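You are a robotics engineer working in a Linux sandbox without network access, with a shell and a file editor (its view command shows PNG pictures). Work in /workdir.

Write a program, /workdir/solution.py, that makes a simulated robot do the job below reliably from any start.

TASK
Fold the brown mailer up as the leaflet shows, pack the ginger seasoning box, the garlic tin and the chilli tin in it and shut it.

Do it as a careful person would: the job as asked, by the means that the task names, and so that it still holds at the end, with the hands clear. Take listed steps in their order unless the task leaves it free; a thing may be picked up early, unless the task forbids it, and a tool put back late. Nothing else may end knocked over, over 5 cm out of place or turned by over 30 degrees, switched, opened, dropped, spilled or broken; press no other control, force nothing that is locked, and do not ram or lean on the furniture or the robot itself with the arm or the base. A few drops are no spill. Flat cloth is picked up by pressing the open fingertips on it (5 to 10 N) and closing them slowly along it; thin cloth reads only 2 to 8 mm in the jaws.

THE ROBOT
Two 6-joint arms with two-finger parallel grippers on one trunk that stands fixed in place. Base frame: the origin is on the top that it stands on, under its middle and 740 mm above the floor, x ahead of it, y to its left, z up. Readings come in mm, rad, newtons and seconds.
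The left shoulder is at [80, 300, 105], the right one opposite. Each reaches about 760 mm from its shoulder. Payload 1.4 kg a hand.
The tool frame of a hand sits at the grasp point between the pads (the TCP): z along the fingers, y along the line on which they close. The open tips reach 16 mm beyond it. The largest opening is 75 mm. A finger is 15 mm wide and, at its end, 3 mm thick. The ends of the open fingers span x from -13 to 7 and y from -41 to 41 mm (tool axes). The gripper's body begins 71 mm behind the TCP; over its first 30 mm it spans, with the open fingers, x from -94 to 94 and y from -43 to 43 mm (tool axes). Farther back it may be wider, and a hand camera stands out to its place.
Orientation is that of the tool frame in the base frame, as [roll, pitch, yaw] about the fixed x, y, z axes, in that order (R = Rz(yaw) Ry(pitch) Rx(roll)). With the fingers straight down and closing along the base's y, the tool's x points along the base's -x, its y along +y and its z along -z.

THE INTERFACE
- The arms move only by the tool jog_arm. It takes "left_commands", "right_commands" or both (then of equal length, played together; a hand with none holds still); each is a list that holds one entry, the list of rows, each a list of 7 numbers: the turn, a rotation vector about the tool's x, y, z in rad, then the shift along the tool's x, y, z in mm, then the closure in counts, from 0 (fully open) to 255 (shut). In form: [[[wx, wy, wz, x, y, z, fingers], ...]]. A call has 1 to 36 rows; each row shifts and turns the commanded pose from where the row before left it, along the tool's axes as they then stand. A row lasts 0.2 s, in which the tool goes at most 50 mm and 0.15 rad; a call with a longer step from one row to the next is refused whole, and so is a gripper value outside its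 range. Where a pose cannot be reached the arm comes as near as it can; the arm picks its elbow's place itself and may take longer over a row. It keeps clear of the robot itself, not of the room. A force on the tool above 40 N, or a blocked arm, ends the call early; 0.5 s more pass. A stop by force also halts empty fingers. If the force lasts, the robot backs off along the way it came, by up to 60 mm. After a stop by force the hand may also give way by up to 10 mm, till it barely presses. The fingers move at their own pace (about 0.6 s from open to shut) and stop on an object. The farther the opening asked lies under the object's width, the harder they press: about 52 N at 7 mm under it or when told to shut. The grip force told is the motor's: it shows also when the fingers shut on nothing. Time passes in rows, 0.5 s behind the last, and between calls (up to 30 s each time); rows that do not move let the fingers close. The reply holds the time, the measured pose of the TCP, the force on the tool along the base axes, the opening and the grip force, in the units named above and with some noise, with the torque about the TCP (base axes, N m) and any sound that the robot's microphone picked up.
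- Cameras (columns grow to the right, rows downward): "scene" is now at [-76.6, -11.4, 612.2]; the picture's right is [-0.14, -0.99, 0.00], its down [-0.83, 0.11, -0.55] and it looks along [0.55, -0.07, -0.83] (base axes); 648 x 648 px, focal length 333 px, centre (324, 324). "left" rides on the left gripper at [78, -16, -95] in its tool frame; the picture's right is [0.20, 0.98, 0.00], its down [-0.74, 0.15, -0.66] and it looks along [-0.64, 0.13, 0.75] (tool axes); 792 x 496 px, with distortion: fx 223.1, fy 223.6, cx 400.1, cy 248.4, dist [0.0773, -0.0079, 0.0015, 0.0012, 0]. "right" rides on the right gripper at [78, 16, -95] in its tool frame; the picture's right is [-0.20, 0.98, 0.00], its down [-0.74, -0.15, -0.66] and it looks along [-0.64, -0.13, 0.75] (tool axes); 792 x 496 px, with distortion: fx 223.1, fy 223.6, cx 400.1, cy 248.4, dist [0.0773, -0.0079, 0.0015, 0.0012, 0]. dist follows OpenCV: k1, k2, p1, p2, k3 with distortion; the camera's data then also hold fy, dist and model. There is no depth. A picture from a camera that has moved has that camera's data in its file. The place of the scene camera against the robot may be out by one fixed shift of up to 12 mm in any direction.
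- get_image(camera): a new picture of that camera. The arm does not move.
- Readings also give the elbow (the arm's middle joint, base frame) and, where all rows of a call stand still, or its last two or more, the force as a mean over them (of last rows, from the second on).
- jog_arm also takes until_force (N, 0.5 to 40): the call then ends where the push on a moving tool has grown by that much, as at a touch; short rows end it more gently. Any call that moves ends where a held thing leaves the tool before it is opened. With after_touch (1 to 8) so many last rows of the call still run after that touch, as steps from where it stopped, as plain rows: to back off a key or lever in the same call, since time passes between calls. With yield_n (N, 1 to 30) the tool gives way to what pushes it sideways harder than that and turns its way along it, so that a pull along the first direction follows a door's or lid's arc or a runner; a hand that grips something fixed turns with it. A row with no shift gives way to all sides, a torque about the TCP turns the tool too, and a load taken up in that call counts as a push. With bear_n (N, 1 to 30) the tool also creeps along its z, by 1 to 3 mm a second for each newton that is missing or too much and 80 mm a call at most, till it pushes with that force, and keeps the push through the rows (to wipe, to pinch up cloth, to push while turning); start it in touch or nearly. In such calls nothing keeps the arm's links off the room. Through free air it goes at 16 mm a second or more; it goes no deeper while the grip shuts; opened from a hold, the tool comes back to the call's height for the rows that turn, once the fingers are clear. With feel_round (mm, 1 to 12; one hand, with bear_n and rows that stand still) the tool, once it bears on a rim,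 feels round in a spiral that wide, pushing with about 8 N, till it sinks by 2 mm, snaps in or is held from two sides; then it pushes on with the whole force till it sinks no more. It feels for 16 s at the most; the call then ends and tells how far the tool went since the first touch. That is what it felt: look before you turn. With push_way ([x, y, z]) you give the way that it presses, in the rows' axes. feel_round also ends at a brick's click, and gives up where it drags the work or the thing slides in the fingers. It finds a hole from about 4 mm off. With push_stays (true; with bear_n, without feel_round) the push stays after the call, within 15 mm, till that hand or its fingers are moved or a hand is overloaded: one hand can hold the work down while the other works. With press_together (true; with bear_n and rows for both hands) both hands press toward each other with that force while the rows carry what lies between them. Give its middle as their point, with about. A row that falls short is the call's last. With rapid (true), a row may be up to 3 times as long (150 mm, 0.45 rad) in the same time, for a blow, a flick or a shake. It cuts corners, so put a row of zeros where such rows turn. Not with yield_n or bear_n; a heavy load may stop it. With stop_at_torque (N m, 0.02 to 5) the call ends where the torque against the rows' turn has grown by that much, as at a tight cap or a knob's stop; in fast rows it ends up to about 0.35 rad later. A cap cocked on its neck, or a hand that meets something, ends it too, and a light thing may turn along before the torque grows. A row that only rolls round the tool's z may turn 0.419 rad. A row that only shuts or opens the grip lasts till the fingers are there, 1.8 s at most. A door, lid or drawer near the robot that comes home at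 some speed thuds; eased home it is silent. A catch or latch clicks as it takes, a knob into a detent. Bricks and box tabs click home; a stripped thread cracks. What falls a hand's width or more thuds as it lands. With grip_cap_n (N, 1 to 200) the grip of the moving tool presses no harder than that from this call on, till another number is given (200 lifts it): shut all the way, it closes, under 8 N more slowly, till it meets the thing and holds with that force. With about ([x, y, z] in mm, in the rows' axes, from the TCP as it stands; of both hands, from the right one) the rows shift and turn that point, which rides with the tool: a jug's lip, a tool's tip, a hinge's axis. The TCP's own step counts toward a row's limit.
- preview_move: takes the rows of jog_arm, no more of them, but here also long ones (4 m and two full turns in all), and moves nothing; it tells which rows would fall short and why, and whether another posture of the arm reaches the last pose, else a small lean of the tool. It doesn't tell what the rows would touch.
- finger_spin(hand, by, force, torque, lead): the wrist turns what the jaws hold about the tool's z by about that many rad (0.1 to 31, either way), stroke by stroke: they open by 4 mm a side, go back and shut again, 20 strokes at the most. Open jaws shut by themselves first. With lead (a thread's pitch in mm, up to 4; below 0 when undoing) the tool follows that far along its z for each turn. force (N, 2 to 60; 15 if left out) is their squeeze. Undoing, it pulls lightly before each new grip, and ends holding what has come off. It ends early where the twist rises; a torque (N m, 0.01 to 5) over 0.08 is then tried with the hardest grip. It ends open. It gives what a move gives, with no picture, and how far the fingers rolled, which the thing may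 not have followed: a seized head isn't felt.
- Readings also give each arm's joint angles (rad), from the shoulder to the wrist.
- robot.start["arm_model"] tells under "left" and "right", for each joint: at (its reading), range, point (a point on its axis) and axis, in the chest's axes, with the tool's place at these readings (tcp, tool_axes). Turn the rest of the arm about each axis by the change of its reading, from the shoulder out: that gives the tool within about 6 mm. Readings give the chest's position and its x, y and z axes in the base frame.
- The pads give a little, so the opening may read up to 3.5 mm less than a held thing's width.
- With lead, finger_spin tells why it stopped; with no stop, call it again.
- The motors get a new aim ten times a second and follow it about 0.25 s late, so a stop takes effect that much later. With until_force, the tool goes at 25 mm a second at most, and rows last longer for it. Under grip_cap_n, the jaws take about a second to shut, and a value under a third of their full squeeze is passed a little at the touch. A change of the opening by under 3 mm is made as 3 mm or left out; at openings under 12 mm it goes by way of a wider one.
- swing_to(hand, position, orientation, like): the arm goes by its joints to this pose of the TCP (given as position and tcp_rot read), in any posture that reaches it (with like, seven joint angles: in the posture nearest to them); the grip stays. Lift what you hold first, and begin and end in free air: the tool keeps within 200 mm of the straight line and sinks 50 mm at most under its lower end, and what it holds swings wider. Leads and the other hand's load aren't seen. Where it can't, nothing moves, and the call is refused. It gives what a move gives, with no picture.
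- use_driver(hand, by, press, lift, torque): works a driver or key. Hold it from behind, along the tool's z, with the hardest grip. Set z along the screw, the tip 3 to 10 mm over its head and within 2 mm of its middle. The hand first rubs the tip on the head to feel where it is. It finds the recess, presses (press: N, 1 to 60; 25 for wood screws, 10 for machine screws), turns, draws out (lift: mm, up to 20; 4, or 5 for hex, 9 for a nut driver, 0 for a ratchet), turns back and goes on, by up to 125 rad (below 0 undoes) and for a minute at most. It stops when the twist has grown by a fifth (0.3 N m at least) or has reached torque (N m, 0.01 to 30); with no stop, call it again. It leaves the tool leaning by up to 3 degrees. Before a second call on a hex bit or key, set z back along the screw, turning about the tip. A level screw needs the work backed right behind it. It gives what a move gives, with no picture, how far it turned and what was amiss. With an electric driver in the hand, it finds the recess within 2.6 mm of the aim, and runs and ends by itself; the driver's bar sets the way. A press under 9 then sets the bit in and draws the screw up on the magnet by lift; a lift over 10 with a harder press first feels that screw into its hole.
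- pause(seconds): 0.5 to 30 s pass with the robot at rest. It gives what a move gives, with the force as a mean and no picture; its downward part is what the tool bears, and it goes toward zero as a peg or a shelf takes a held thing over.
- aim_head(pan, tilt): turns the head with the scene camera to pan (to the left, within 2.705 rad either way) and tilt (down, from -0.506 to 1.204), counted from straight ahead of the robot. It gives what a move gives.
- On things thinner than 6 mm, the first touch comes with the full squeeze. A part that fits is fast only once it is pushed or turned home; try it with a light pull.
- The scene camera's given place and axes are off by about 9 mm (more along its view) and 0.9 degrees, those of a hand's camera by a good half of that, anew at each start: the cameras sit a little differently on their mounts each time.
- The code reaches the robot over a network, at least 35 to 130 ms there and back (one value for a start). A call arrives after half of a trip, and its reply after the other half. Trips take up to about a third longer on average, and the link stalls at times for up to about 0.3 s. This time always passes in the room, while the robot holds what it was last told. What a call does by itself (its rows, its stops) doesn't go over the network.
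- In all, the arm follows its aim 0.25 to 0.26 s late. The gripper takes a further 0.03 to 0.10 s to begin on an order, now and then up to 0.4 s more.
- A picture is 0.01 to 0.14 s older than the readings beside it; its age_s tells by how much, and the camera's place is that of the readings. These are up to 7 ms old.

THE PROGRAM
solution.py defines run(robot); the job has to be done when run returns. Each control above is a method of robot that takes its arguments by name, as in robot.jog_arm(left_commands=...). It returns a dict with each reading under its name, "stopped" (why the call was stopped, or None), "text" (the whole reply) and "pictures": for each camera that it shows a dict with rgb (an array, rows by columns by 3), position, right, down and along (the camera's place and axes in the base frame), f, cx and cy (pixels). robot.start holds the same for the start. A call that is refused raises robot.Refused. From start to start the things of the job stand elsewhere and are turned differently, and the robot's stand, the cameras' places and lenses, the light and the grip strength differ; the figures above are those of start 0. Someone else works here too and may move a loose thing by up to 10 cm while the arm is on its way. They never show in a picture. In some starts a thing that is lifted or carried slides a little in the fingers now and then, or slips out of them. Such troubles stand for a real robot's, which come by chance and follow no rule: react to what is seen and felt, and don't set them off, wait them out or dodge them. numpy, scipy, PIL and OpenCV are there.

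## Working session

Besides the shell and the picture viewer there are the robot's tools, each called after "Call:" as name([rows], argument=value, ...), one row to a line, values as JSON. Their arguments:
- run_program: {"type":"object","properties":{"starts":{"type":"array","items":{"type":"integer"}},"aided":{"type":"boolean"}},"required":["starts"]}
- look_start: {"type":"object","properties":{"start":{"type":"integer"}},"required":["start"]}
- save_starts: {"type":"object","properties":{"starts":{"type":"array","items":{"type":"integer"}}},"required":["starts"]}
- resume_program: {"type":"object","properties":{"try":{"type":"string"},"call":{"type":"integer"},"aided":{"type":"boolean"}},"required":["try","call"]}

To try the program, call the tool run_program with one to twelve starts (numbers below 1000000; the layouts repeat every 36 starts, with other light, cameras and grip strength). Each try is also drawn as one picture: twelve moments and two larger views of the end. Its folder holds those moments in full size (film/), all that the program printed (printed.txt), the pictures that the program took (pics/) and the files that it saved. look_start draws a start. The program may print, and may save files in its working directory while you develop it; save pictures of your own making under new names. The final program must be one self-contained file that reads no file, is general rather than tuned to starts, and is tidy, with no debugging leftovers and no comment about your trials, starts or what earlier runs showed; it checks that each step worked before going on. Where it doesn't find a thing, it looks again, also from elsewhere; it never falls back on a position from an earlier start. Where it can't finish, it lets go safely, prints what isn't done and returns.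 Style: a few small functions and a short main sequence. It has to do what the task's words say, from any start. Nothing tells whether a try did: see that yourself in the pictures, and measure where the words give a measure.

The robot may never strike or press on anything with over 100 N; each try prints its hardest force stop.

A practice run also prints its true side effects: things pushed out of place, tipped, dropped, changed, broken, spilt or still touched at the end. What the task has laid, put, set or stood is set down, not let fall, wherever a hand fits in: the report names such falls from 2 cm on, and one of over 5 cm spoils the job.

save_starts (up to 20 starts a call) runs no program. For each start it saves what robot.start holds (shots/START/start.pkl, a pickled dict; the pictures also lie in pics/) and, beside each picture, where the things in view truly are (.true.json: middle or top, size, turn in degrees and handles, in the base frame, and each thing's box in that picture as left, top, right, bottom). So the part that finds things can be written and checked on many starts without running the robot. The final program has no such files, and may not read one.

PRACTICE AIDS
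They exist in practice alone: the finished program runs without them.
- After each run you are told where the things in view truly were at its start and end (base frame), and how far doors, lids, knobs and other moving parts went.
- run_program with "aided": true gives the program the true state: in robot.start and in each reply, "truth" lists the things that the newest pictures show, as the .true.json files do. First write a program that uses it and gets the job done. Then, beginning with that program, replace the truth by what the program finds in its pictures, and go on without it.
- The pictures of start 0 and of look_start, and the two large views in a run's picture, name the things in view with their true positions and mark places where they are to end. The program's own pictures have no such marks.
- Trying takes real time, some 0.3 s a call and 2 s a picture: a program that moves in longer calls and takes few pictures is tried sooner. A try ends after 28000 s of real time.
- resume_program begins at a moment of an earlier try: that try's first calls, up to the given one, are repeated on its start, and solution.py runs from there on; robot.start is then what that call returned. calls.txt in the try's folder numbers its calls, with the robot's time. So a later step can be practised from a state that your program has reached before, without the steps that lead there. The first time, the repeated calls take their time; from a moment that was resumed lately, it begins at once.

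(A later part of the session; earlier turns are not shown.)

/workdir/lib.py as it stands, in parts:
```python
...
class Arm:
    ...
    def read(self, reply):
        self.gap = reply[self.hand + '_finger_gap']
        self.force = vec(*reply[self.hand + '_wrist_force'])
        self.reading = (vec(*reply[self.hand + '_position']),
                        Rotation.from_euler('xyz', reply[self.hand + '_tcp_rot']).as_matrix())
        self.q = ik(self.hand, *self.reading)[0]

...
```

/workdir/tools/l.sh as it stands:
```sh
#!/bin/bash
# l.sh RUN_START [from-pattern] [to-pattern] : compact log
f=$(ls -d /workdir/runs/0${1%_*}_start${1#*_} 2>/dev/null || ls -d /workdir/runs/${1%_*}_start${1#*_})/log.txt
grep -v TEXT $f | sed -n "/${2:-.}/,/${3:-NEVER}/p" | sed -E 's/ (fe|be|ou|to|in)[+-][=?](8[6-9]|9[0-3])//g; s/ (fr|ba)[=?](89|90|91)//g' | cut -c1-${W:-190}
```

```bash
cd /workdir; cat src/d_view.py
```

```text
# ---------------------------------------------------------------- seeing

FINGER = np.array([(8, -1, 18), (8, 5, 18), (-15, -1, 10), (9, 1, -70), (9, 28, -70), (9, 27, -50),
                   (-70, 1, -55), (-70, 27, -55)], float)
BODY = np.array([(x, y, z) for x in (-90, 8) for y in (-50, 50) for z in (-110, -60)], float)
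MAST = np.array([(-z / 4, 0, z, 55 if z < 40 else 30) for z in range(0, 400, 25)], float)


class View:
    """A picture with its camera's pose, and a mask of what the robot itself hides in it."""

    def __init__(self, picture, place, axes, arms=()):
        self.rgb, self.place, self.axes = picture['rgb'], place, axes
        self.f = vec(picture['f'], picture.get('fy', picture['f']))
        self.centre = vec(picture['cx'], picture['cy'])
        self.lens = picture.get('dist', np.zeros(5))
        smooth = cv2.GaussianBlur(self.rgb.astype(np.float32), (0, 0), 0.7)
        self.light = np.log(smooth.sum(2) + 30)
        brown = smooth[..., 0] - smooth[..., 2]
        self.brown = brown / max(np.percentile(brown, 95), 25)
        self.hidden = np.zeros(self.rgb.shape[:2], np.uint8)
        self.hide(np.vstack([MAST] + [arm.balls(arm.q, arm.gap) * (1, 1, 1, 1.1) for arm in arms]), arms)

    def project(self, points, place=None, axes=None):
        local = (points - (self.place if place is None else place)) @ (self.axes if axes is None else axes).T
        x, y = (local[..., i] / np.maximum(local[..., 2], 1e-3) for i in (0, 1))
        k1, k2, p1, p2, _ = self.lens
        r2 = np.minimum(x * x + y * y, 5.0)
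        k = 1 + k1 * r2 + k2 * r2 * r2
        return np.stack([x * k + 2 * p1 * x * y + p2 * (r2 + 2 * x * x),
                         y * k + p1 * (r2 + 2 * y * y) + 2 * p2 * x * y], -1).clip(-9, 9) * self.f + self.centre

    def hide(self, balls, arms):
        shapes = [vec(*middle) + radius * unit(np.array([(x, y, z) for x in (-1, 0, 1) for y in (-1, 0, 1)
                                                   for z in (-1, 0, 1)], float))
                  for *middle, radius in balls if np.linalg.norm(self.place - middle) > 150]
        for arm in arms:
            p, R = arm.pose()
            shapes += [p + part @ R.T for part in
                       (BODY, *((FINGER + Y * arm.gap / 2) * (1, s, 1) for s in (1, -1)))]
        for corners in shapes:
            if ((corners - self.place) @ self.axes[2]).min() > 5:
                cv2.fillConvexPoly(self.hidden, cv2.convexHull(np.int32(self.project(corners))), 1)
        self.hidden = cv2.dilate(self.hidden, np.ones((7, 7)))

    def shows(self, points, pixels):
        inside = ((pixels > 3) & (pixels < vec(*self.hidden.shape[::-1]) - 4)).all(-1)
        return (inside & ((points - self.place) @ self.axes[2] > 20)
                & (self.sample(self.hidden, pixels, 0) == 0))

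    @staticmethod
    def sample(image, pixels, order=1):
        return map_coordinates(image, [pixels[..., 1], pixels[..., 0]], order=order, mode='nearest')


def outline(view, state, chosen=slice(None)):
    """The box's visible edges in a view: panel, flat place, pixel, outward normal, and card behind or not."""
    poses = Rs, ts = panel_poses(state)
    panel, crease = EDGE_PANEL[chosen], EDGE_CREASE[chosen]
    R = Rs[panel]
    place, tangent, normal = (np.einsum('nij,nj->ni', R, a[chosen])
                              for a in (EDGE_PLACE, EDGE_TANGENT, EDGE_NORMAL))
    place += ts[panel]
    sight = unit(view.place - place)
    facing, side = (sight * R[:, :, 2]).sum(1), (sight * normal).sum(1)
    flat = EDGE_PLACE[chosen] - Z * (CARD / 2 * np.sign(facing * side))[:, None]
    edge = np.einsum('nij,nj->ni', R, flat) + ts[panel]
    across = unit(np.cross(tangent, sight))
    across *= np.sign((across * normal).sum(1, keepdims=True) + 1e-9)
    pixel = view.project(edge)
    along = unit(view.project(edge + 0.5 * tangent) - pixel)[:, ::-1] * (1, -1)
    along *= np.sign(((view.project(edge + 0.5 * across) - pixel) * along).sum(1, keepdims=True) + 1e-9)
    distance = np.linalg.norm(view.place - place, axis=1)
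    beyond = card_along(poses, view.place, edge + 2.5 * across, panel)
    seen = (view.shows(edge, pixel) & ((card_along(poses, view.place, edge - across, panel) - 1) * distance > -4)
            & (abs(beyond - 1) * distance > 6) & (abs((tangent * sight).sum(1)) < 0.95)
            & (~crease | (state[2 + panel] > 30)))
    return panel[seen], flat[seen], pixel[seen], along[seen], np.isfinite(beyond)[seen]


def edge_strength(view, pixel, normal, on_card, reach):
    """How much the picture looks like an edge of the card at each step along the normals."""
    steps = np.arange(-reach - 1, reach + 1.01, 0.5)
    at = pixel[:, None] + steps[:, None] * normal[:, None]
    brown, light = view.sample(view.brown, at), view.sample(view.light, at)
    strength = np.where(on_card[:, None], 2 * abs(light[:, :-4] - light[:, 4:]), brown[:, :-4] - brown[:, 4:])
    return steps[2:-2], strength * (view.sample(view.hidden, at[:, 2:-2], 0) == 0)


def match_edges(view, state, reach):
    """Visible edge points with the pixel at which the picture shows them, and how many were looked for."""
    panel, flat, pixel, normal, on_card = outline(view, state)
    steps, strength = edge_strength(view, pixel, normal, on_card, reach)
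    best = np.clip((strength * np.exp(-0.8 * (steps / reach) ** 2)).argmax(1), 1, len(steps) - 2)
    a, b, c = (strength[np.arange(len(best)), best + k] for k in (-1, 0, 1))
    offset = steps[best] + 0.5 * np.clip(0.5 * (a - c) / (a - 2 * b + c - 1e-6), -1, 1)
    found = b > 0.12
    return panel[found], flat[found], (pixel + offset[:, None] * normal)[found], normal[found], len(found)


def fit(views, state, spread, camera_spreads, reaches):
    """Fits the box's state and each camera's pose to the edges in the views.

    The spreads tell how far each may be off. Gives the state and the share of edge points that match."""
    free = np.flatnonzero(spread)
    poses = [(view.place, view.axes) for view in views]
    scale = np.r_[spread[free], np.repeat(camera_spreads, 3)]
    x, start = np.zeros(len(scale)), state.copy()

    def unpack(x):
        now = start.copy()
        now[free] += x[:len(free)]
        return now, [(place + d[:3], axes @ rot(np.radians(d[3:])))
                     for (place, axes), d in zip(poses, x[len(free):].reshape(-1, 6))]

    def residuals(x):
        now, cameras = unpack(x)
        Rs, ts = panel_poses(now)
        return np.concatenate([x / scale] + [
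            0.5 * ((view.project(np.einsum('nij,nj->ni', Rs[panel], flat) + ts[panel], *camera) - pixel)
                   * normal).sum(1)
            for view, camera, (panel, flat, pixel, normal, _) in zip(views, cameras, matches)])

    for reach in reaches:
        matches = [match_edges(view, state, reach) for view in views]
        x = solve(residuals, x, (reach / 4, max(reach / 12, 0.3)), slice(len(x), None))
        state, cameras = unpack(x)
        for view, camera in zip(views, cameras):
            view.place, view.axes = camera
    good = np.sum(abs(residuals(x)[len(x):]) < 0.6)
    return state, good / max(sum(m[4] for m in matches), 1), good


def search_place(view, state, shift, swivel):
    """Slides and turns the box's silhouette to where it best parts brown from what is not brown."""
    panel, flat, _, normal, on_card = outline(view, state)
    (Rs, ts), middle, across = panel_poses(state), vec(*state[:2], 0), (1.5 + shift / 50) * normal[~on_card]
    points = (np.einsum('nij,nj->ni', Rs[panel], flat) + ts[panel] - middle)[~on_card]
    steps = np.linspace(-shift, shift, 2 * int(1.5 * shift ** 0.5) + 1)
    offsets, found = np.array([(x, y, 0) for x in steps for y in steps]), []
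    for angle in np.linspace(-swivel, swivel, 11):
        at = view.project(points @ turn(Z, angle).T + middle + offsets[:, None])
        step = (view.sample(view.brown, at - across) - view.sample(view.brown, at + across)).clip(-0.3, 0.5)
        score = (step * (view.sample(view.hidden, at, 0) == 0)).sum(1)
        found.append((score.max(), *offsets[score.argmax(), :2], angle))
    return state + np.r_[max(found)[1:], np.zeros(16)]


def edge_score(views, state):
    """How well the box's edges, in a state, lie on edges in the views."""
    strengths = [edge_strength(view, *outline(view, state)[2:], 1)[1].max(1) for view in views]
    return (np.concatenate(strengths).clip(0, 0.35) - 0.17).sum()


def measure(views, box, doubts, shift=25):
    """The box's state in the views (the scene first), and the share of its edges that are found.

    The doubts give the range of angles in which a crease is sought afresh; all others are taken as near."""
    spread = np.r_[15, 15, 5, np.full(16, 2.5)]
    spread[[2 + NAMES.index(name) for name in doubts]] = 10
    cameras = [(0.3, 0.05)] + [(1, 0.25)] * (len(views) - 1)
    box = box.bent({})
    for reaches in ((6, 4), (3, 2.5)):
        if reaches[0] > 3:
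            box.state = search_place(views[0], box.state, shift, 5 + shift / 4)
        for name, (low, high) in doubts.items():
            angles, expected = np.arange(low, high + 1, 3), box[name]
            box[name] = max(angles, key=lambda a: edge_score(views, box.bent({name: a}).state) - abs(a - expected) / 300)
        box.state, share, _ = fit(views, box.state, spread, cameras, reaches)
    return box.state, share


def table_map(view, height, step=5.0, area=((-200, 620), (-700, 760))):
    """The picture laid on a level plane: the points, their colours and whether each is in sight."""
    x, y = np.meshgrid(*(np.arange(*span, step) for span in area), indexing='ij')
    points = np.dstack([x, y, 0 * x + height])
    pixels = view.project(points)
    colours = cv2.remap(view.rgb, *np.float32(pixels).transpose(2, 0, 1), cv2.INTER_LINEAR)
    return points, np.float32(colours), view.shows(points, pixels)


def warmth(colours):
    return (colours[..., 0] - colours[..., 2]) / (colours.sum(-1) + 20)


def best_placing(evidence, points, shape, headings):
    """Lays a shape (a square mask about its origin) over a map: best score, place and heading."""
    found, middle = [], (len(shape) - 1) / 2
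    for degrees in headings:
        turned = cv2.warpAffine(shape, cv2.getRotationMatrix2D((middle, middle), degrees, 1), shape.shape)
        ring = cv2.dilate(turned, np.ones((9, 9))) - turned
        kernel = turned / turned.sum() - ring / ring.sum()
        score = cv2.filter2D(evidence, -1, kernel, borderType=cv2.BORDER_CONSTANT)
        found.append((score.max(), *points.reshape(-1, 3)[score.argmax(), :2], degrees))
    return max(found)


def fit_blank(view, state):
    """The blank's state near a given one, for a scene camera whose own place is in doubt, and how well it fits."""
    return fit([view], state, np.r_[60, 60, 20, np.zeros(16)], (9, 0.9), (10, 6, 4, 3))[:2]


def find_blank(view):
    """The flat blank in a picture of the scene camera, or None."""
    points, colours, seen = table_map(view, CARD)
    warm = warmth(colours)
    warm -= np.median(warm[seen & (abs(points[..., 0] - 150) < 150)].clip(max=np.percentile(warm[seen], 40)))
    shape = np.float32(np.pad(LABELS >= 0, ((25, 176), (75, 76)))[::5, ::5])
    evidence = np.float32((np.clip(warm / 0.15, 0, 1) - 0.5) * seen)
    _, *placing = best_placing(evidence, points, shape, range(-180, 180, 4))
    box = Box(*placing)
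    box.state, share = fit_blank(view, box.state)
    return box if share > 0.6 else None


def find_table_edge(view):
    """The x of the table's front edge, where its grey gives way to the warmer floor."""
    points, colours, seen = table_map(view, 0, 2.0)
    warm = np.where(seen & (abs(points[..., 1] + 30) < 420), warmth(colours), np.nan)
    rows = np.flatnonzero(abs(points[:, 0, 0] - 400) < 130)
    steps = [np.nanmedian(warm[i + 1:i + 6].mean(0) - warm[i - 5:i].mean(0)) for i in rows]
    return points[rows[np.nanargmax(steps)], 0, 0]


def find_table_end(view):
    """The y of the table's right end, where its grey gives way to a paler wall; far off if none shows."""
    points, colours, seen = table_map(view, 0, 2.0, ((140, 320), (-700, -340)))
    pale, warm = np.log(colours.sum(-1) + 20), warmth(colours)
    fair = seen[:, :-6] & seen[:, 6:] & (warm[:, 6:] < warm[:, :-6] + 0.03)
    steps = np.percentile(fair * (pale[:, :-6] - pale[:, 6:]), 70, axis=0)
    return points[0, steps.argmax() + 3, 1] if steps.max() > 0.2 else -700.0


def tinted(colours, hues, least):
    hue, saturation, value = cv2.split(cv2.cvtColor(colours / 255, cv2.COLOR_RGB2HSV))
    return ((hue - hues[0]) % 360 < hues[1] - hues[0]) & (saturation > least) & (value > 0.15)


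def find_goods(view, name, floor=BOARD_TOP):
    """Where one of the goods stands on a floor of some height, and the heading of its length; or None."""
    goods, step = GOODS[name], 2.0
    points, colours, seen = table_map(view, floor + 12, step, ((-80, 470), (-400, 760)))
    mask = cv2.morphologyEx(np.uint8(tinted(colours, goods.hues, goods.saturation) & seen), cv2.MORPH_CLOSE, np.ones((7, 7)))
    found = []
    for contour in cv2.findContours(mask, cv2.RETR_EXTERNAL, cv2.CHAIN_APPROX_NONE)[0]:
        hull = cv2.convexHull(contour)[:, 0]
        if len(hull) > 3 and cv2.dilate(np.uint8(~seen), np.ones((3, 3)))[hull[:, 1], hull[:, 0]].mean() < 0.1:
            flat = np.float32(points[hull[:, 1], hull[:, 0], :2])
            middle, sides, angle = cv2.minAreaRect(flat)
            misfit = abs(vec(*sorted(sides)) - 3 - (goods.width, goods.length)).max()
            found.append((misfit, *middle, angle + 90 * (sides[1] > sides[0])))
    if found and min(found)[0] < 14:
        _, x, y, angle = min(found)
        return vec(x, y, floor), angle
    return None


def find_board(view, near):
    """The middle of the white board near a point and the heading of its length, by its edges; or None."""
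    points, colours, seen = table_map(view, BOARD_TOP, 3.0, near[:2, None] + (-300, 300))
    plain = cv2.erode(np.float32(seen & (np.ptp(colours, axis=-1) < 0.4 * colours.max(-1))), np.ones((5, 5)))
    slopes = np.float32(np.gradient(cv2.GaussianBlur(np.log(colours.min(-1) + 10), (0, 0), 1)))
    slopes *= plain / (np.hypot(*slopes) + 0.03)
    found = []
    for degrees in range(0, 180, 2):
        corners = cv2.convexHull(np.int32(((BOARD_CORNERS @ turn(Z, degrees).T)[:, 1::-1] / 3 + 55) * 16))
        shape = cv2.fillConvexPoly(np.zeros((111, 111), np.uint8), corners, 255, cv2.LINE_AA, 4)
        rim = np.float32(np.gradient(shape / 255))
        score = sum(cv2.filter2D(a, -1, b, borderType=cv2.BORDER_CONSTANT) for a, b in zip(slopes, rim))
        score *= (np.linalg.norm(points - near, axis=-1) < 130) / np.hypot(*rim).sum()
        found.append((score.max(), score.argmax(), degrees))
    score, index, degrees = max(found)
    return Board(points.reshape(-1, 3)[index], degrees) if score > 0.38 else None
```

```bash
cd /workdir; for s in 95 79 72 89 96 88 80 102 75 93 98 83; do echo -n "$s: "; W=400 tools/l.sh 50_$s 'MARK lay_out' 'MARK raise_walls' | python3 -c "
import sys,re
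o=[];L=sys.stdin.read().split('\n');pf=0;stop=''
for l in L:
    if ' lever ' in l:
        F=int(re.search(r'F\(-?\d+,-?\d+,(-?\d+)',l)[1]); g=int(re.search(r' g(\d+)',l)[1])
        if g>=60 and F>10 and not pf: pf=F
        if 'STOP' in l: stop+='!'
    if 'LOOK' in l and pf: o.append(f'{pf}N{stop}>'+(re.search(r'fr[=?](-?\d+)',l.split('|')[1]) or [0,0])[1].__str__()); pf=0; stop=''
    elif 'LOOK' in l and stop: o.append('?'+stop); stop=''
    if ' carry ' in l and (not o or o[-1]!='c'): o.append('c')
    if 'LOOK' in l and o and o[-1]=='c': o[-1]='C'
    if ' CAL ' in l: o.append('CAL')
print(' '.join(o), re.search(r't=\d+',L[-2])[0])
"; done
```

```text
95: 24N>19 23N>33 25N!>60 C C CAL t=230
79: 25N>0 26N!>17 26N>30 25N!>64 C C CAL t=232
72: 17N>21 18N!>37 23N>52 C CAL t=238
89: 25N>19 26N>30 27N!>63 C CAL t=241
96: 20N>20 24N>33 23N!>53 C C CAL t=481
88: 24N>0 25N>20 27N>34 22N>53 C CAL t=271
80: 20N>19 22N>29 17N>53 C C CAL t=277
102: 24N>20 25N>33 27N!>57 C CAL t=239
75: 26N>3 25N!>20 28N>63 C C CAL t=214
93: 24N>19 23N>33 26N!>53 C C CAL t=206
98: 26N!>20 27N>33 26N!>64 C C CAL t=221
83: 21N>12 20N>28 20N!>65 C C CAL t=217
```

```bash
cd /workdir; W=260 tools/l.sh 50_96 'MARK lay_out' 'MARK raise_walls' | grep -E 'CAL|LOOK' | cut -c1-230; W=160 tools/l.sh 50_89 'fold_back' 'grip_front' | head -32
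```

```text
#286 t=317 LOOK s25 0.98 d(2,0,0)  | T(273,-168,2)335 
#299 t=341 LOOK s25 0.98 d(2,0,0) fr:19/20 | T(271,-168,2)335 fr=20
#310 t=358 LOOK s25 0.95 d(3,-1,0) fr:34/33 | T(273,-169,2)335 fr=33
#323 t=377 LOOK s25 0.90 d(4,0,0) fr:52/53 | T(266,-169,2)335 fr=53
#332 t=392 LOOK s25 0.87 d(2,1,0) fr:54/53 | T(274,-82,2)65 fr=53
#342 t=416 LOOK s25 0.94 d(2,0,0) fr:53/53 | T(290,-70,2)179 fr=53
#392 t=481 CAL [291.7 -69.1 178.5] [ 0.4  1.1 -0.9  7.5  2.7  0.8 -0.5  0.9 -1.9 -1.3  3.  -2.2  0.5  0.3  0.1] [-0.2  0.1 -0.2 -3.1  1.  -1.7  0.6 -1.   0.   0.3 -1.2 -3.  -0.6 -0.2  0. ] [-8.4  1.3 13.4] 20 | T(290,-70,2)179 fr=
#227 fold_back R(230,-134,109) e(0,-2,-1) F(0,0,2) g0  | T(285,-78,2)179 fr=62 in+=25 in-=15
#230 fold_back R(255,-110,12) e(-5,-7,-1) F(0,0,-1) g0 STOP stopped in row 7 (right hand): the force on the tool passed  | T(286,-74,2)179 fr=58 in+=25 in-?15
#231 fold_back R(260,-102,3) e(31,32,29) F(-1,0,18) g0  | T(294,-66,2)178 fr=57 in+=25 in-?15
#233 fold_back L(433,62,76) e(1,1,0) F(-2,0,0) g70  | T(294,-66,2)178 fr=57 in+=25 in-?15
#234 fold_back L(432,62,16) e(0,1,0) F(0,-1,1) g70  | T(294,-66,2)178 fr=57 in+?25 in-=15
#235 fold_back L(429,-3,16) e(-3,2,-1) F(-3,1,0) g70  | T(294,-66,2)178 fr=57 in+?25 in-?15 wi-=3
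#238 fold_back L(341,15,80) e(40,6,1) F(0,0,-2) g33 STOP stopped in row 31 (right hand): the force on the tool passed | T(294,-64,9)179 t4 fr=56 ba=86 li=2 ou+=
#239 fold_back L(338,17,76) e(31,9,-7) F(3,1,-5) g34 STOP out of reach | T(293,-64,8)180 t3 fr=56 ba=88 li=2 ou+=2 in+?25 in-=15
#240 fold_back L(311,18,71) e(20,8,-3) F(7,15,-4) g34  | T(294,-64,10)179 t4 fr=47 ba=112 li?2 be+=-3 ou+=3 in+?25 in-=15 wi-=-8
#241 fold_back L(309,20,67) e(17,5,0) F(5,15,-3) g34  | T(292,-65,8)180 t4 fr=41 ba=112 li?2 fe+=2 be+=-4 ou+=3 in+?25 in-=15 wi-=-10
#242 fold_back R(262,-100,15) e(2,2,4) F(0,-2,-1) g0  | T(256,-77,6)182 t3 fr=48 ba=92 li=2 in+?25 in-=15 wi-=-17
#243 fold_back R(231,-131,136) e(6,5,8) F(0,-1,-2) g0  | T(250,-79,7)182 t4 fr?48 li=3 in+?25 in-=15 wi-=-17
#247 fold_back L(261,15,51) e(0,-16,21) F(-1,3,11) g34  | T(231,-78,2)177 fr=55 ba=111 li=2 in+?25 in-=15 wi-=-21
#248 fold_back L(250,16,41) e(2,-23,28) F(-2,2,12) g34  | T(229,-79,2)174 fr=55 ba=126 li=-6 in+=25 in-=15 wi-=-21
#249 fold_back L(246,18,34) e(2,-27,28) F(-4,0,13) g34  | T(229,-80,2)173 fr=55 ba=132 li=-13 in+=25 in-=15 wi-=-21
#250 fold_back L(246,19,33) e(2,-27,27) F(-4,1,13) g34  | T(229,-79,2)173 fr=55 ba=134 li=-15 in+=25 in-=15 wi-=-21
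#251 fold_back L(332,5,94) e(-5,-2,3) F(-2,1,-1) g34  | T(284,-93,30)179 t16 fr?55 ba=75 in+=25 in-=15 wi-=-5
#252 fold_back L(346,107,93) e(4,-4,2) F(-2,0,0) g50  | T(271,-90,2)189 fr?55 ba?75 in+=24 in-=15 wi-=-6
#257 t=366 LOOK s25 0.81 d(-1,1,0) ba:74/75 li:-1/0 be+:-1/-1 be-:1/-0 | T(271,-90,2)189 fr?55 ba?75 in+=24 in-=15 wi-=-6
#260 fold_back R(224,-152,114) e(-1,0,4) F(0,0,2) g0  | T(271,-90,2)189 fr=54 ba=74 in+=24 in-?15 wi-?-6
#261 fold_back R(250,-117,16) e(1,0,3) F(1,1,1) g0  | T(271,-90,2)189 fr=54 ba=74 in+=24 in-?15 wi-?-6
#262 fold_back R(250,-118,13) e(0,0,0) F(0,-1,0) g0  | T(271,-90,2)189 fr=54 ba=74 in+=24 in-?15 wi-?-6
#263 fold_back R(251,-116,3) e(32,32,28) F(0,1,18) g0  | T(273,-88,2)189 fr=54 ba=74 in+=24 in-?15 wi-?-6
#265 fold_back L(302,65,154) e(-6,-2,1) F(1,-1,1) g70  | T(273,-88,2)189 fr=54 ba=74 in+?24 in-=15 wi-=-6
#266 fold_back L(304,63,95) e(-5,-4,2) F(0,1,0) g70  | T(273,-88,2)189 fr=54 ba=74 in+?24 in-=15 wi-=-6
#267 fold_back L(306,64,95) e(-3,-2,1) F(2,0,0) g70  | T(273,-88,2)189 fr=54 ba=74 in+?24 in-=15 wi-=-6
#268 fold_back L(306,65,94) e(-2,-2,1) F(0,-1,0) g70  | T(273,-88,2)189 fr=54 ba=74 in+?24 in-=15 wi-=-6
#269 fold_back L(306,65,95) e(-2,-1,2) F(1,-1,1) g70  | T(273,-88,2)189 fr=54 ba=74 in+?24 in-=15 wi-=-6
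#270 fold_back L(316,2,97) e(-3,1,4) F(-2,1,-1) g70  | T(278,-92,2)185 fr=54 ba=81 in+?24 in-?15 wi-=-6
#271 fold_back L(279,2,90) e(6,3,10) F(4,-2,0) g21  | T(277,-92,2)186 fr=54 ba=112 li=-2 in+?24 in-?15 wi-=4
#272 fold_back L(290,2,93) e(12,2,10) F(0,2,2) g2  | T(275,-92,2)187 fr=54 ba=110 li=-8 in+?24 in-?15
#273 fold_back L(279,0,88) e(17,2,13) F(-1,12,10) g2  | T(275,-92,2)187 fr=54 ba=119 li=-14 in+?24 in-?15 wi-=-5
```

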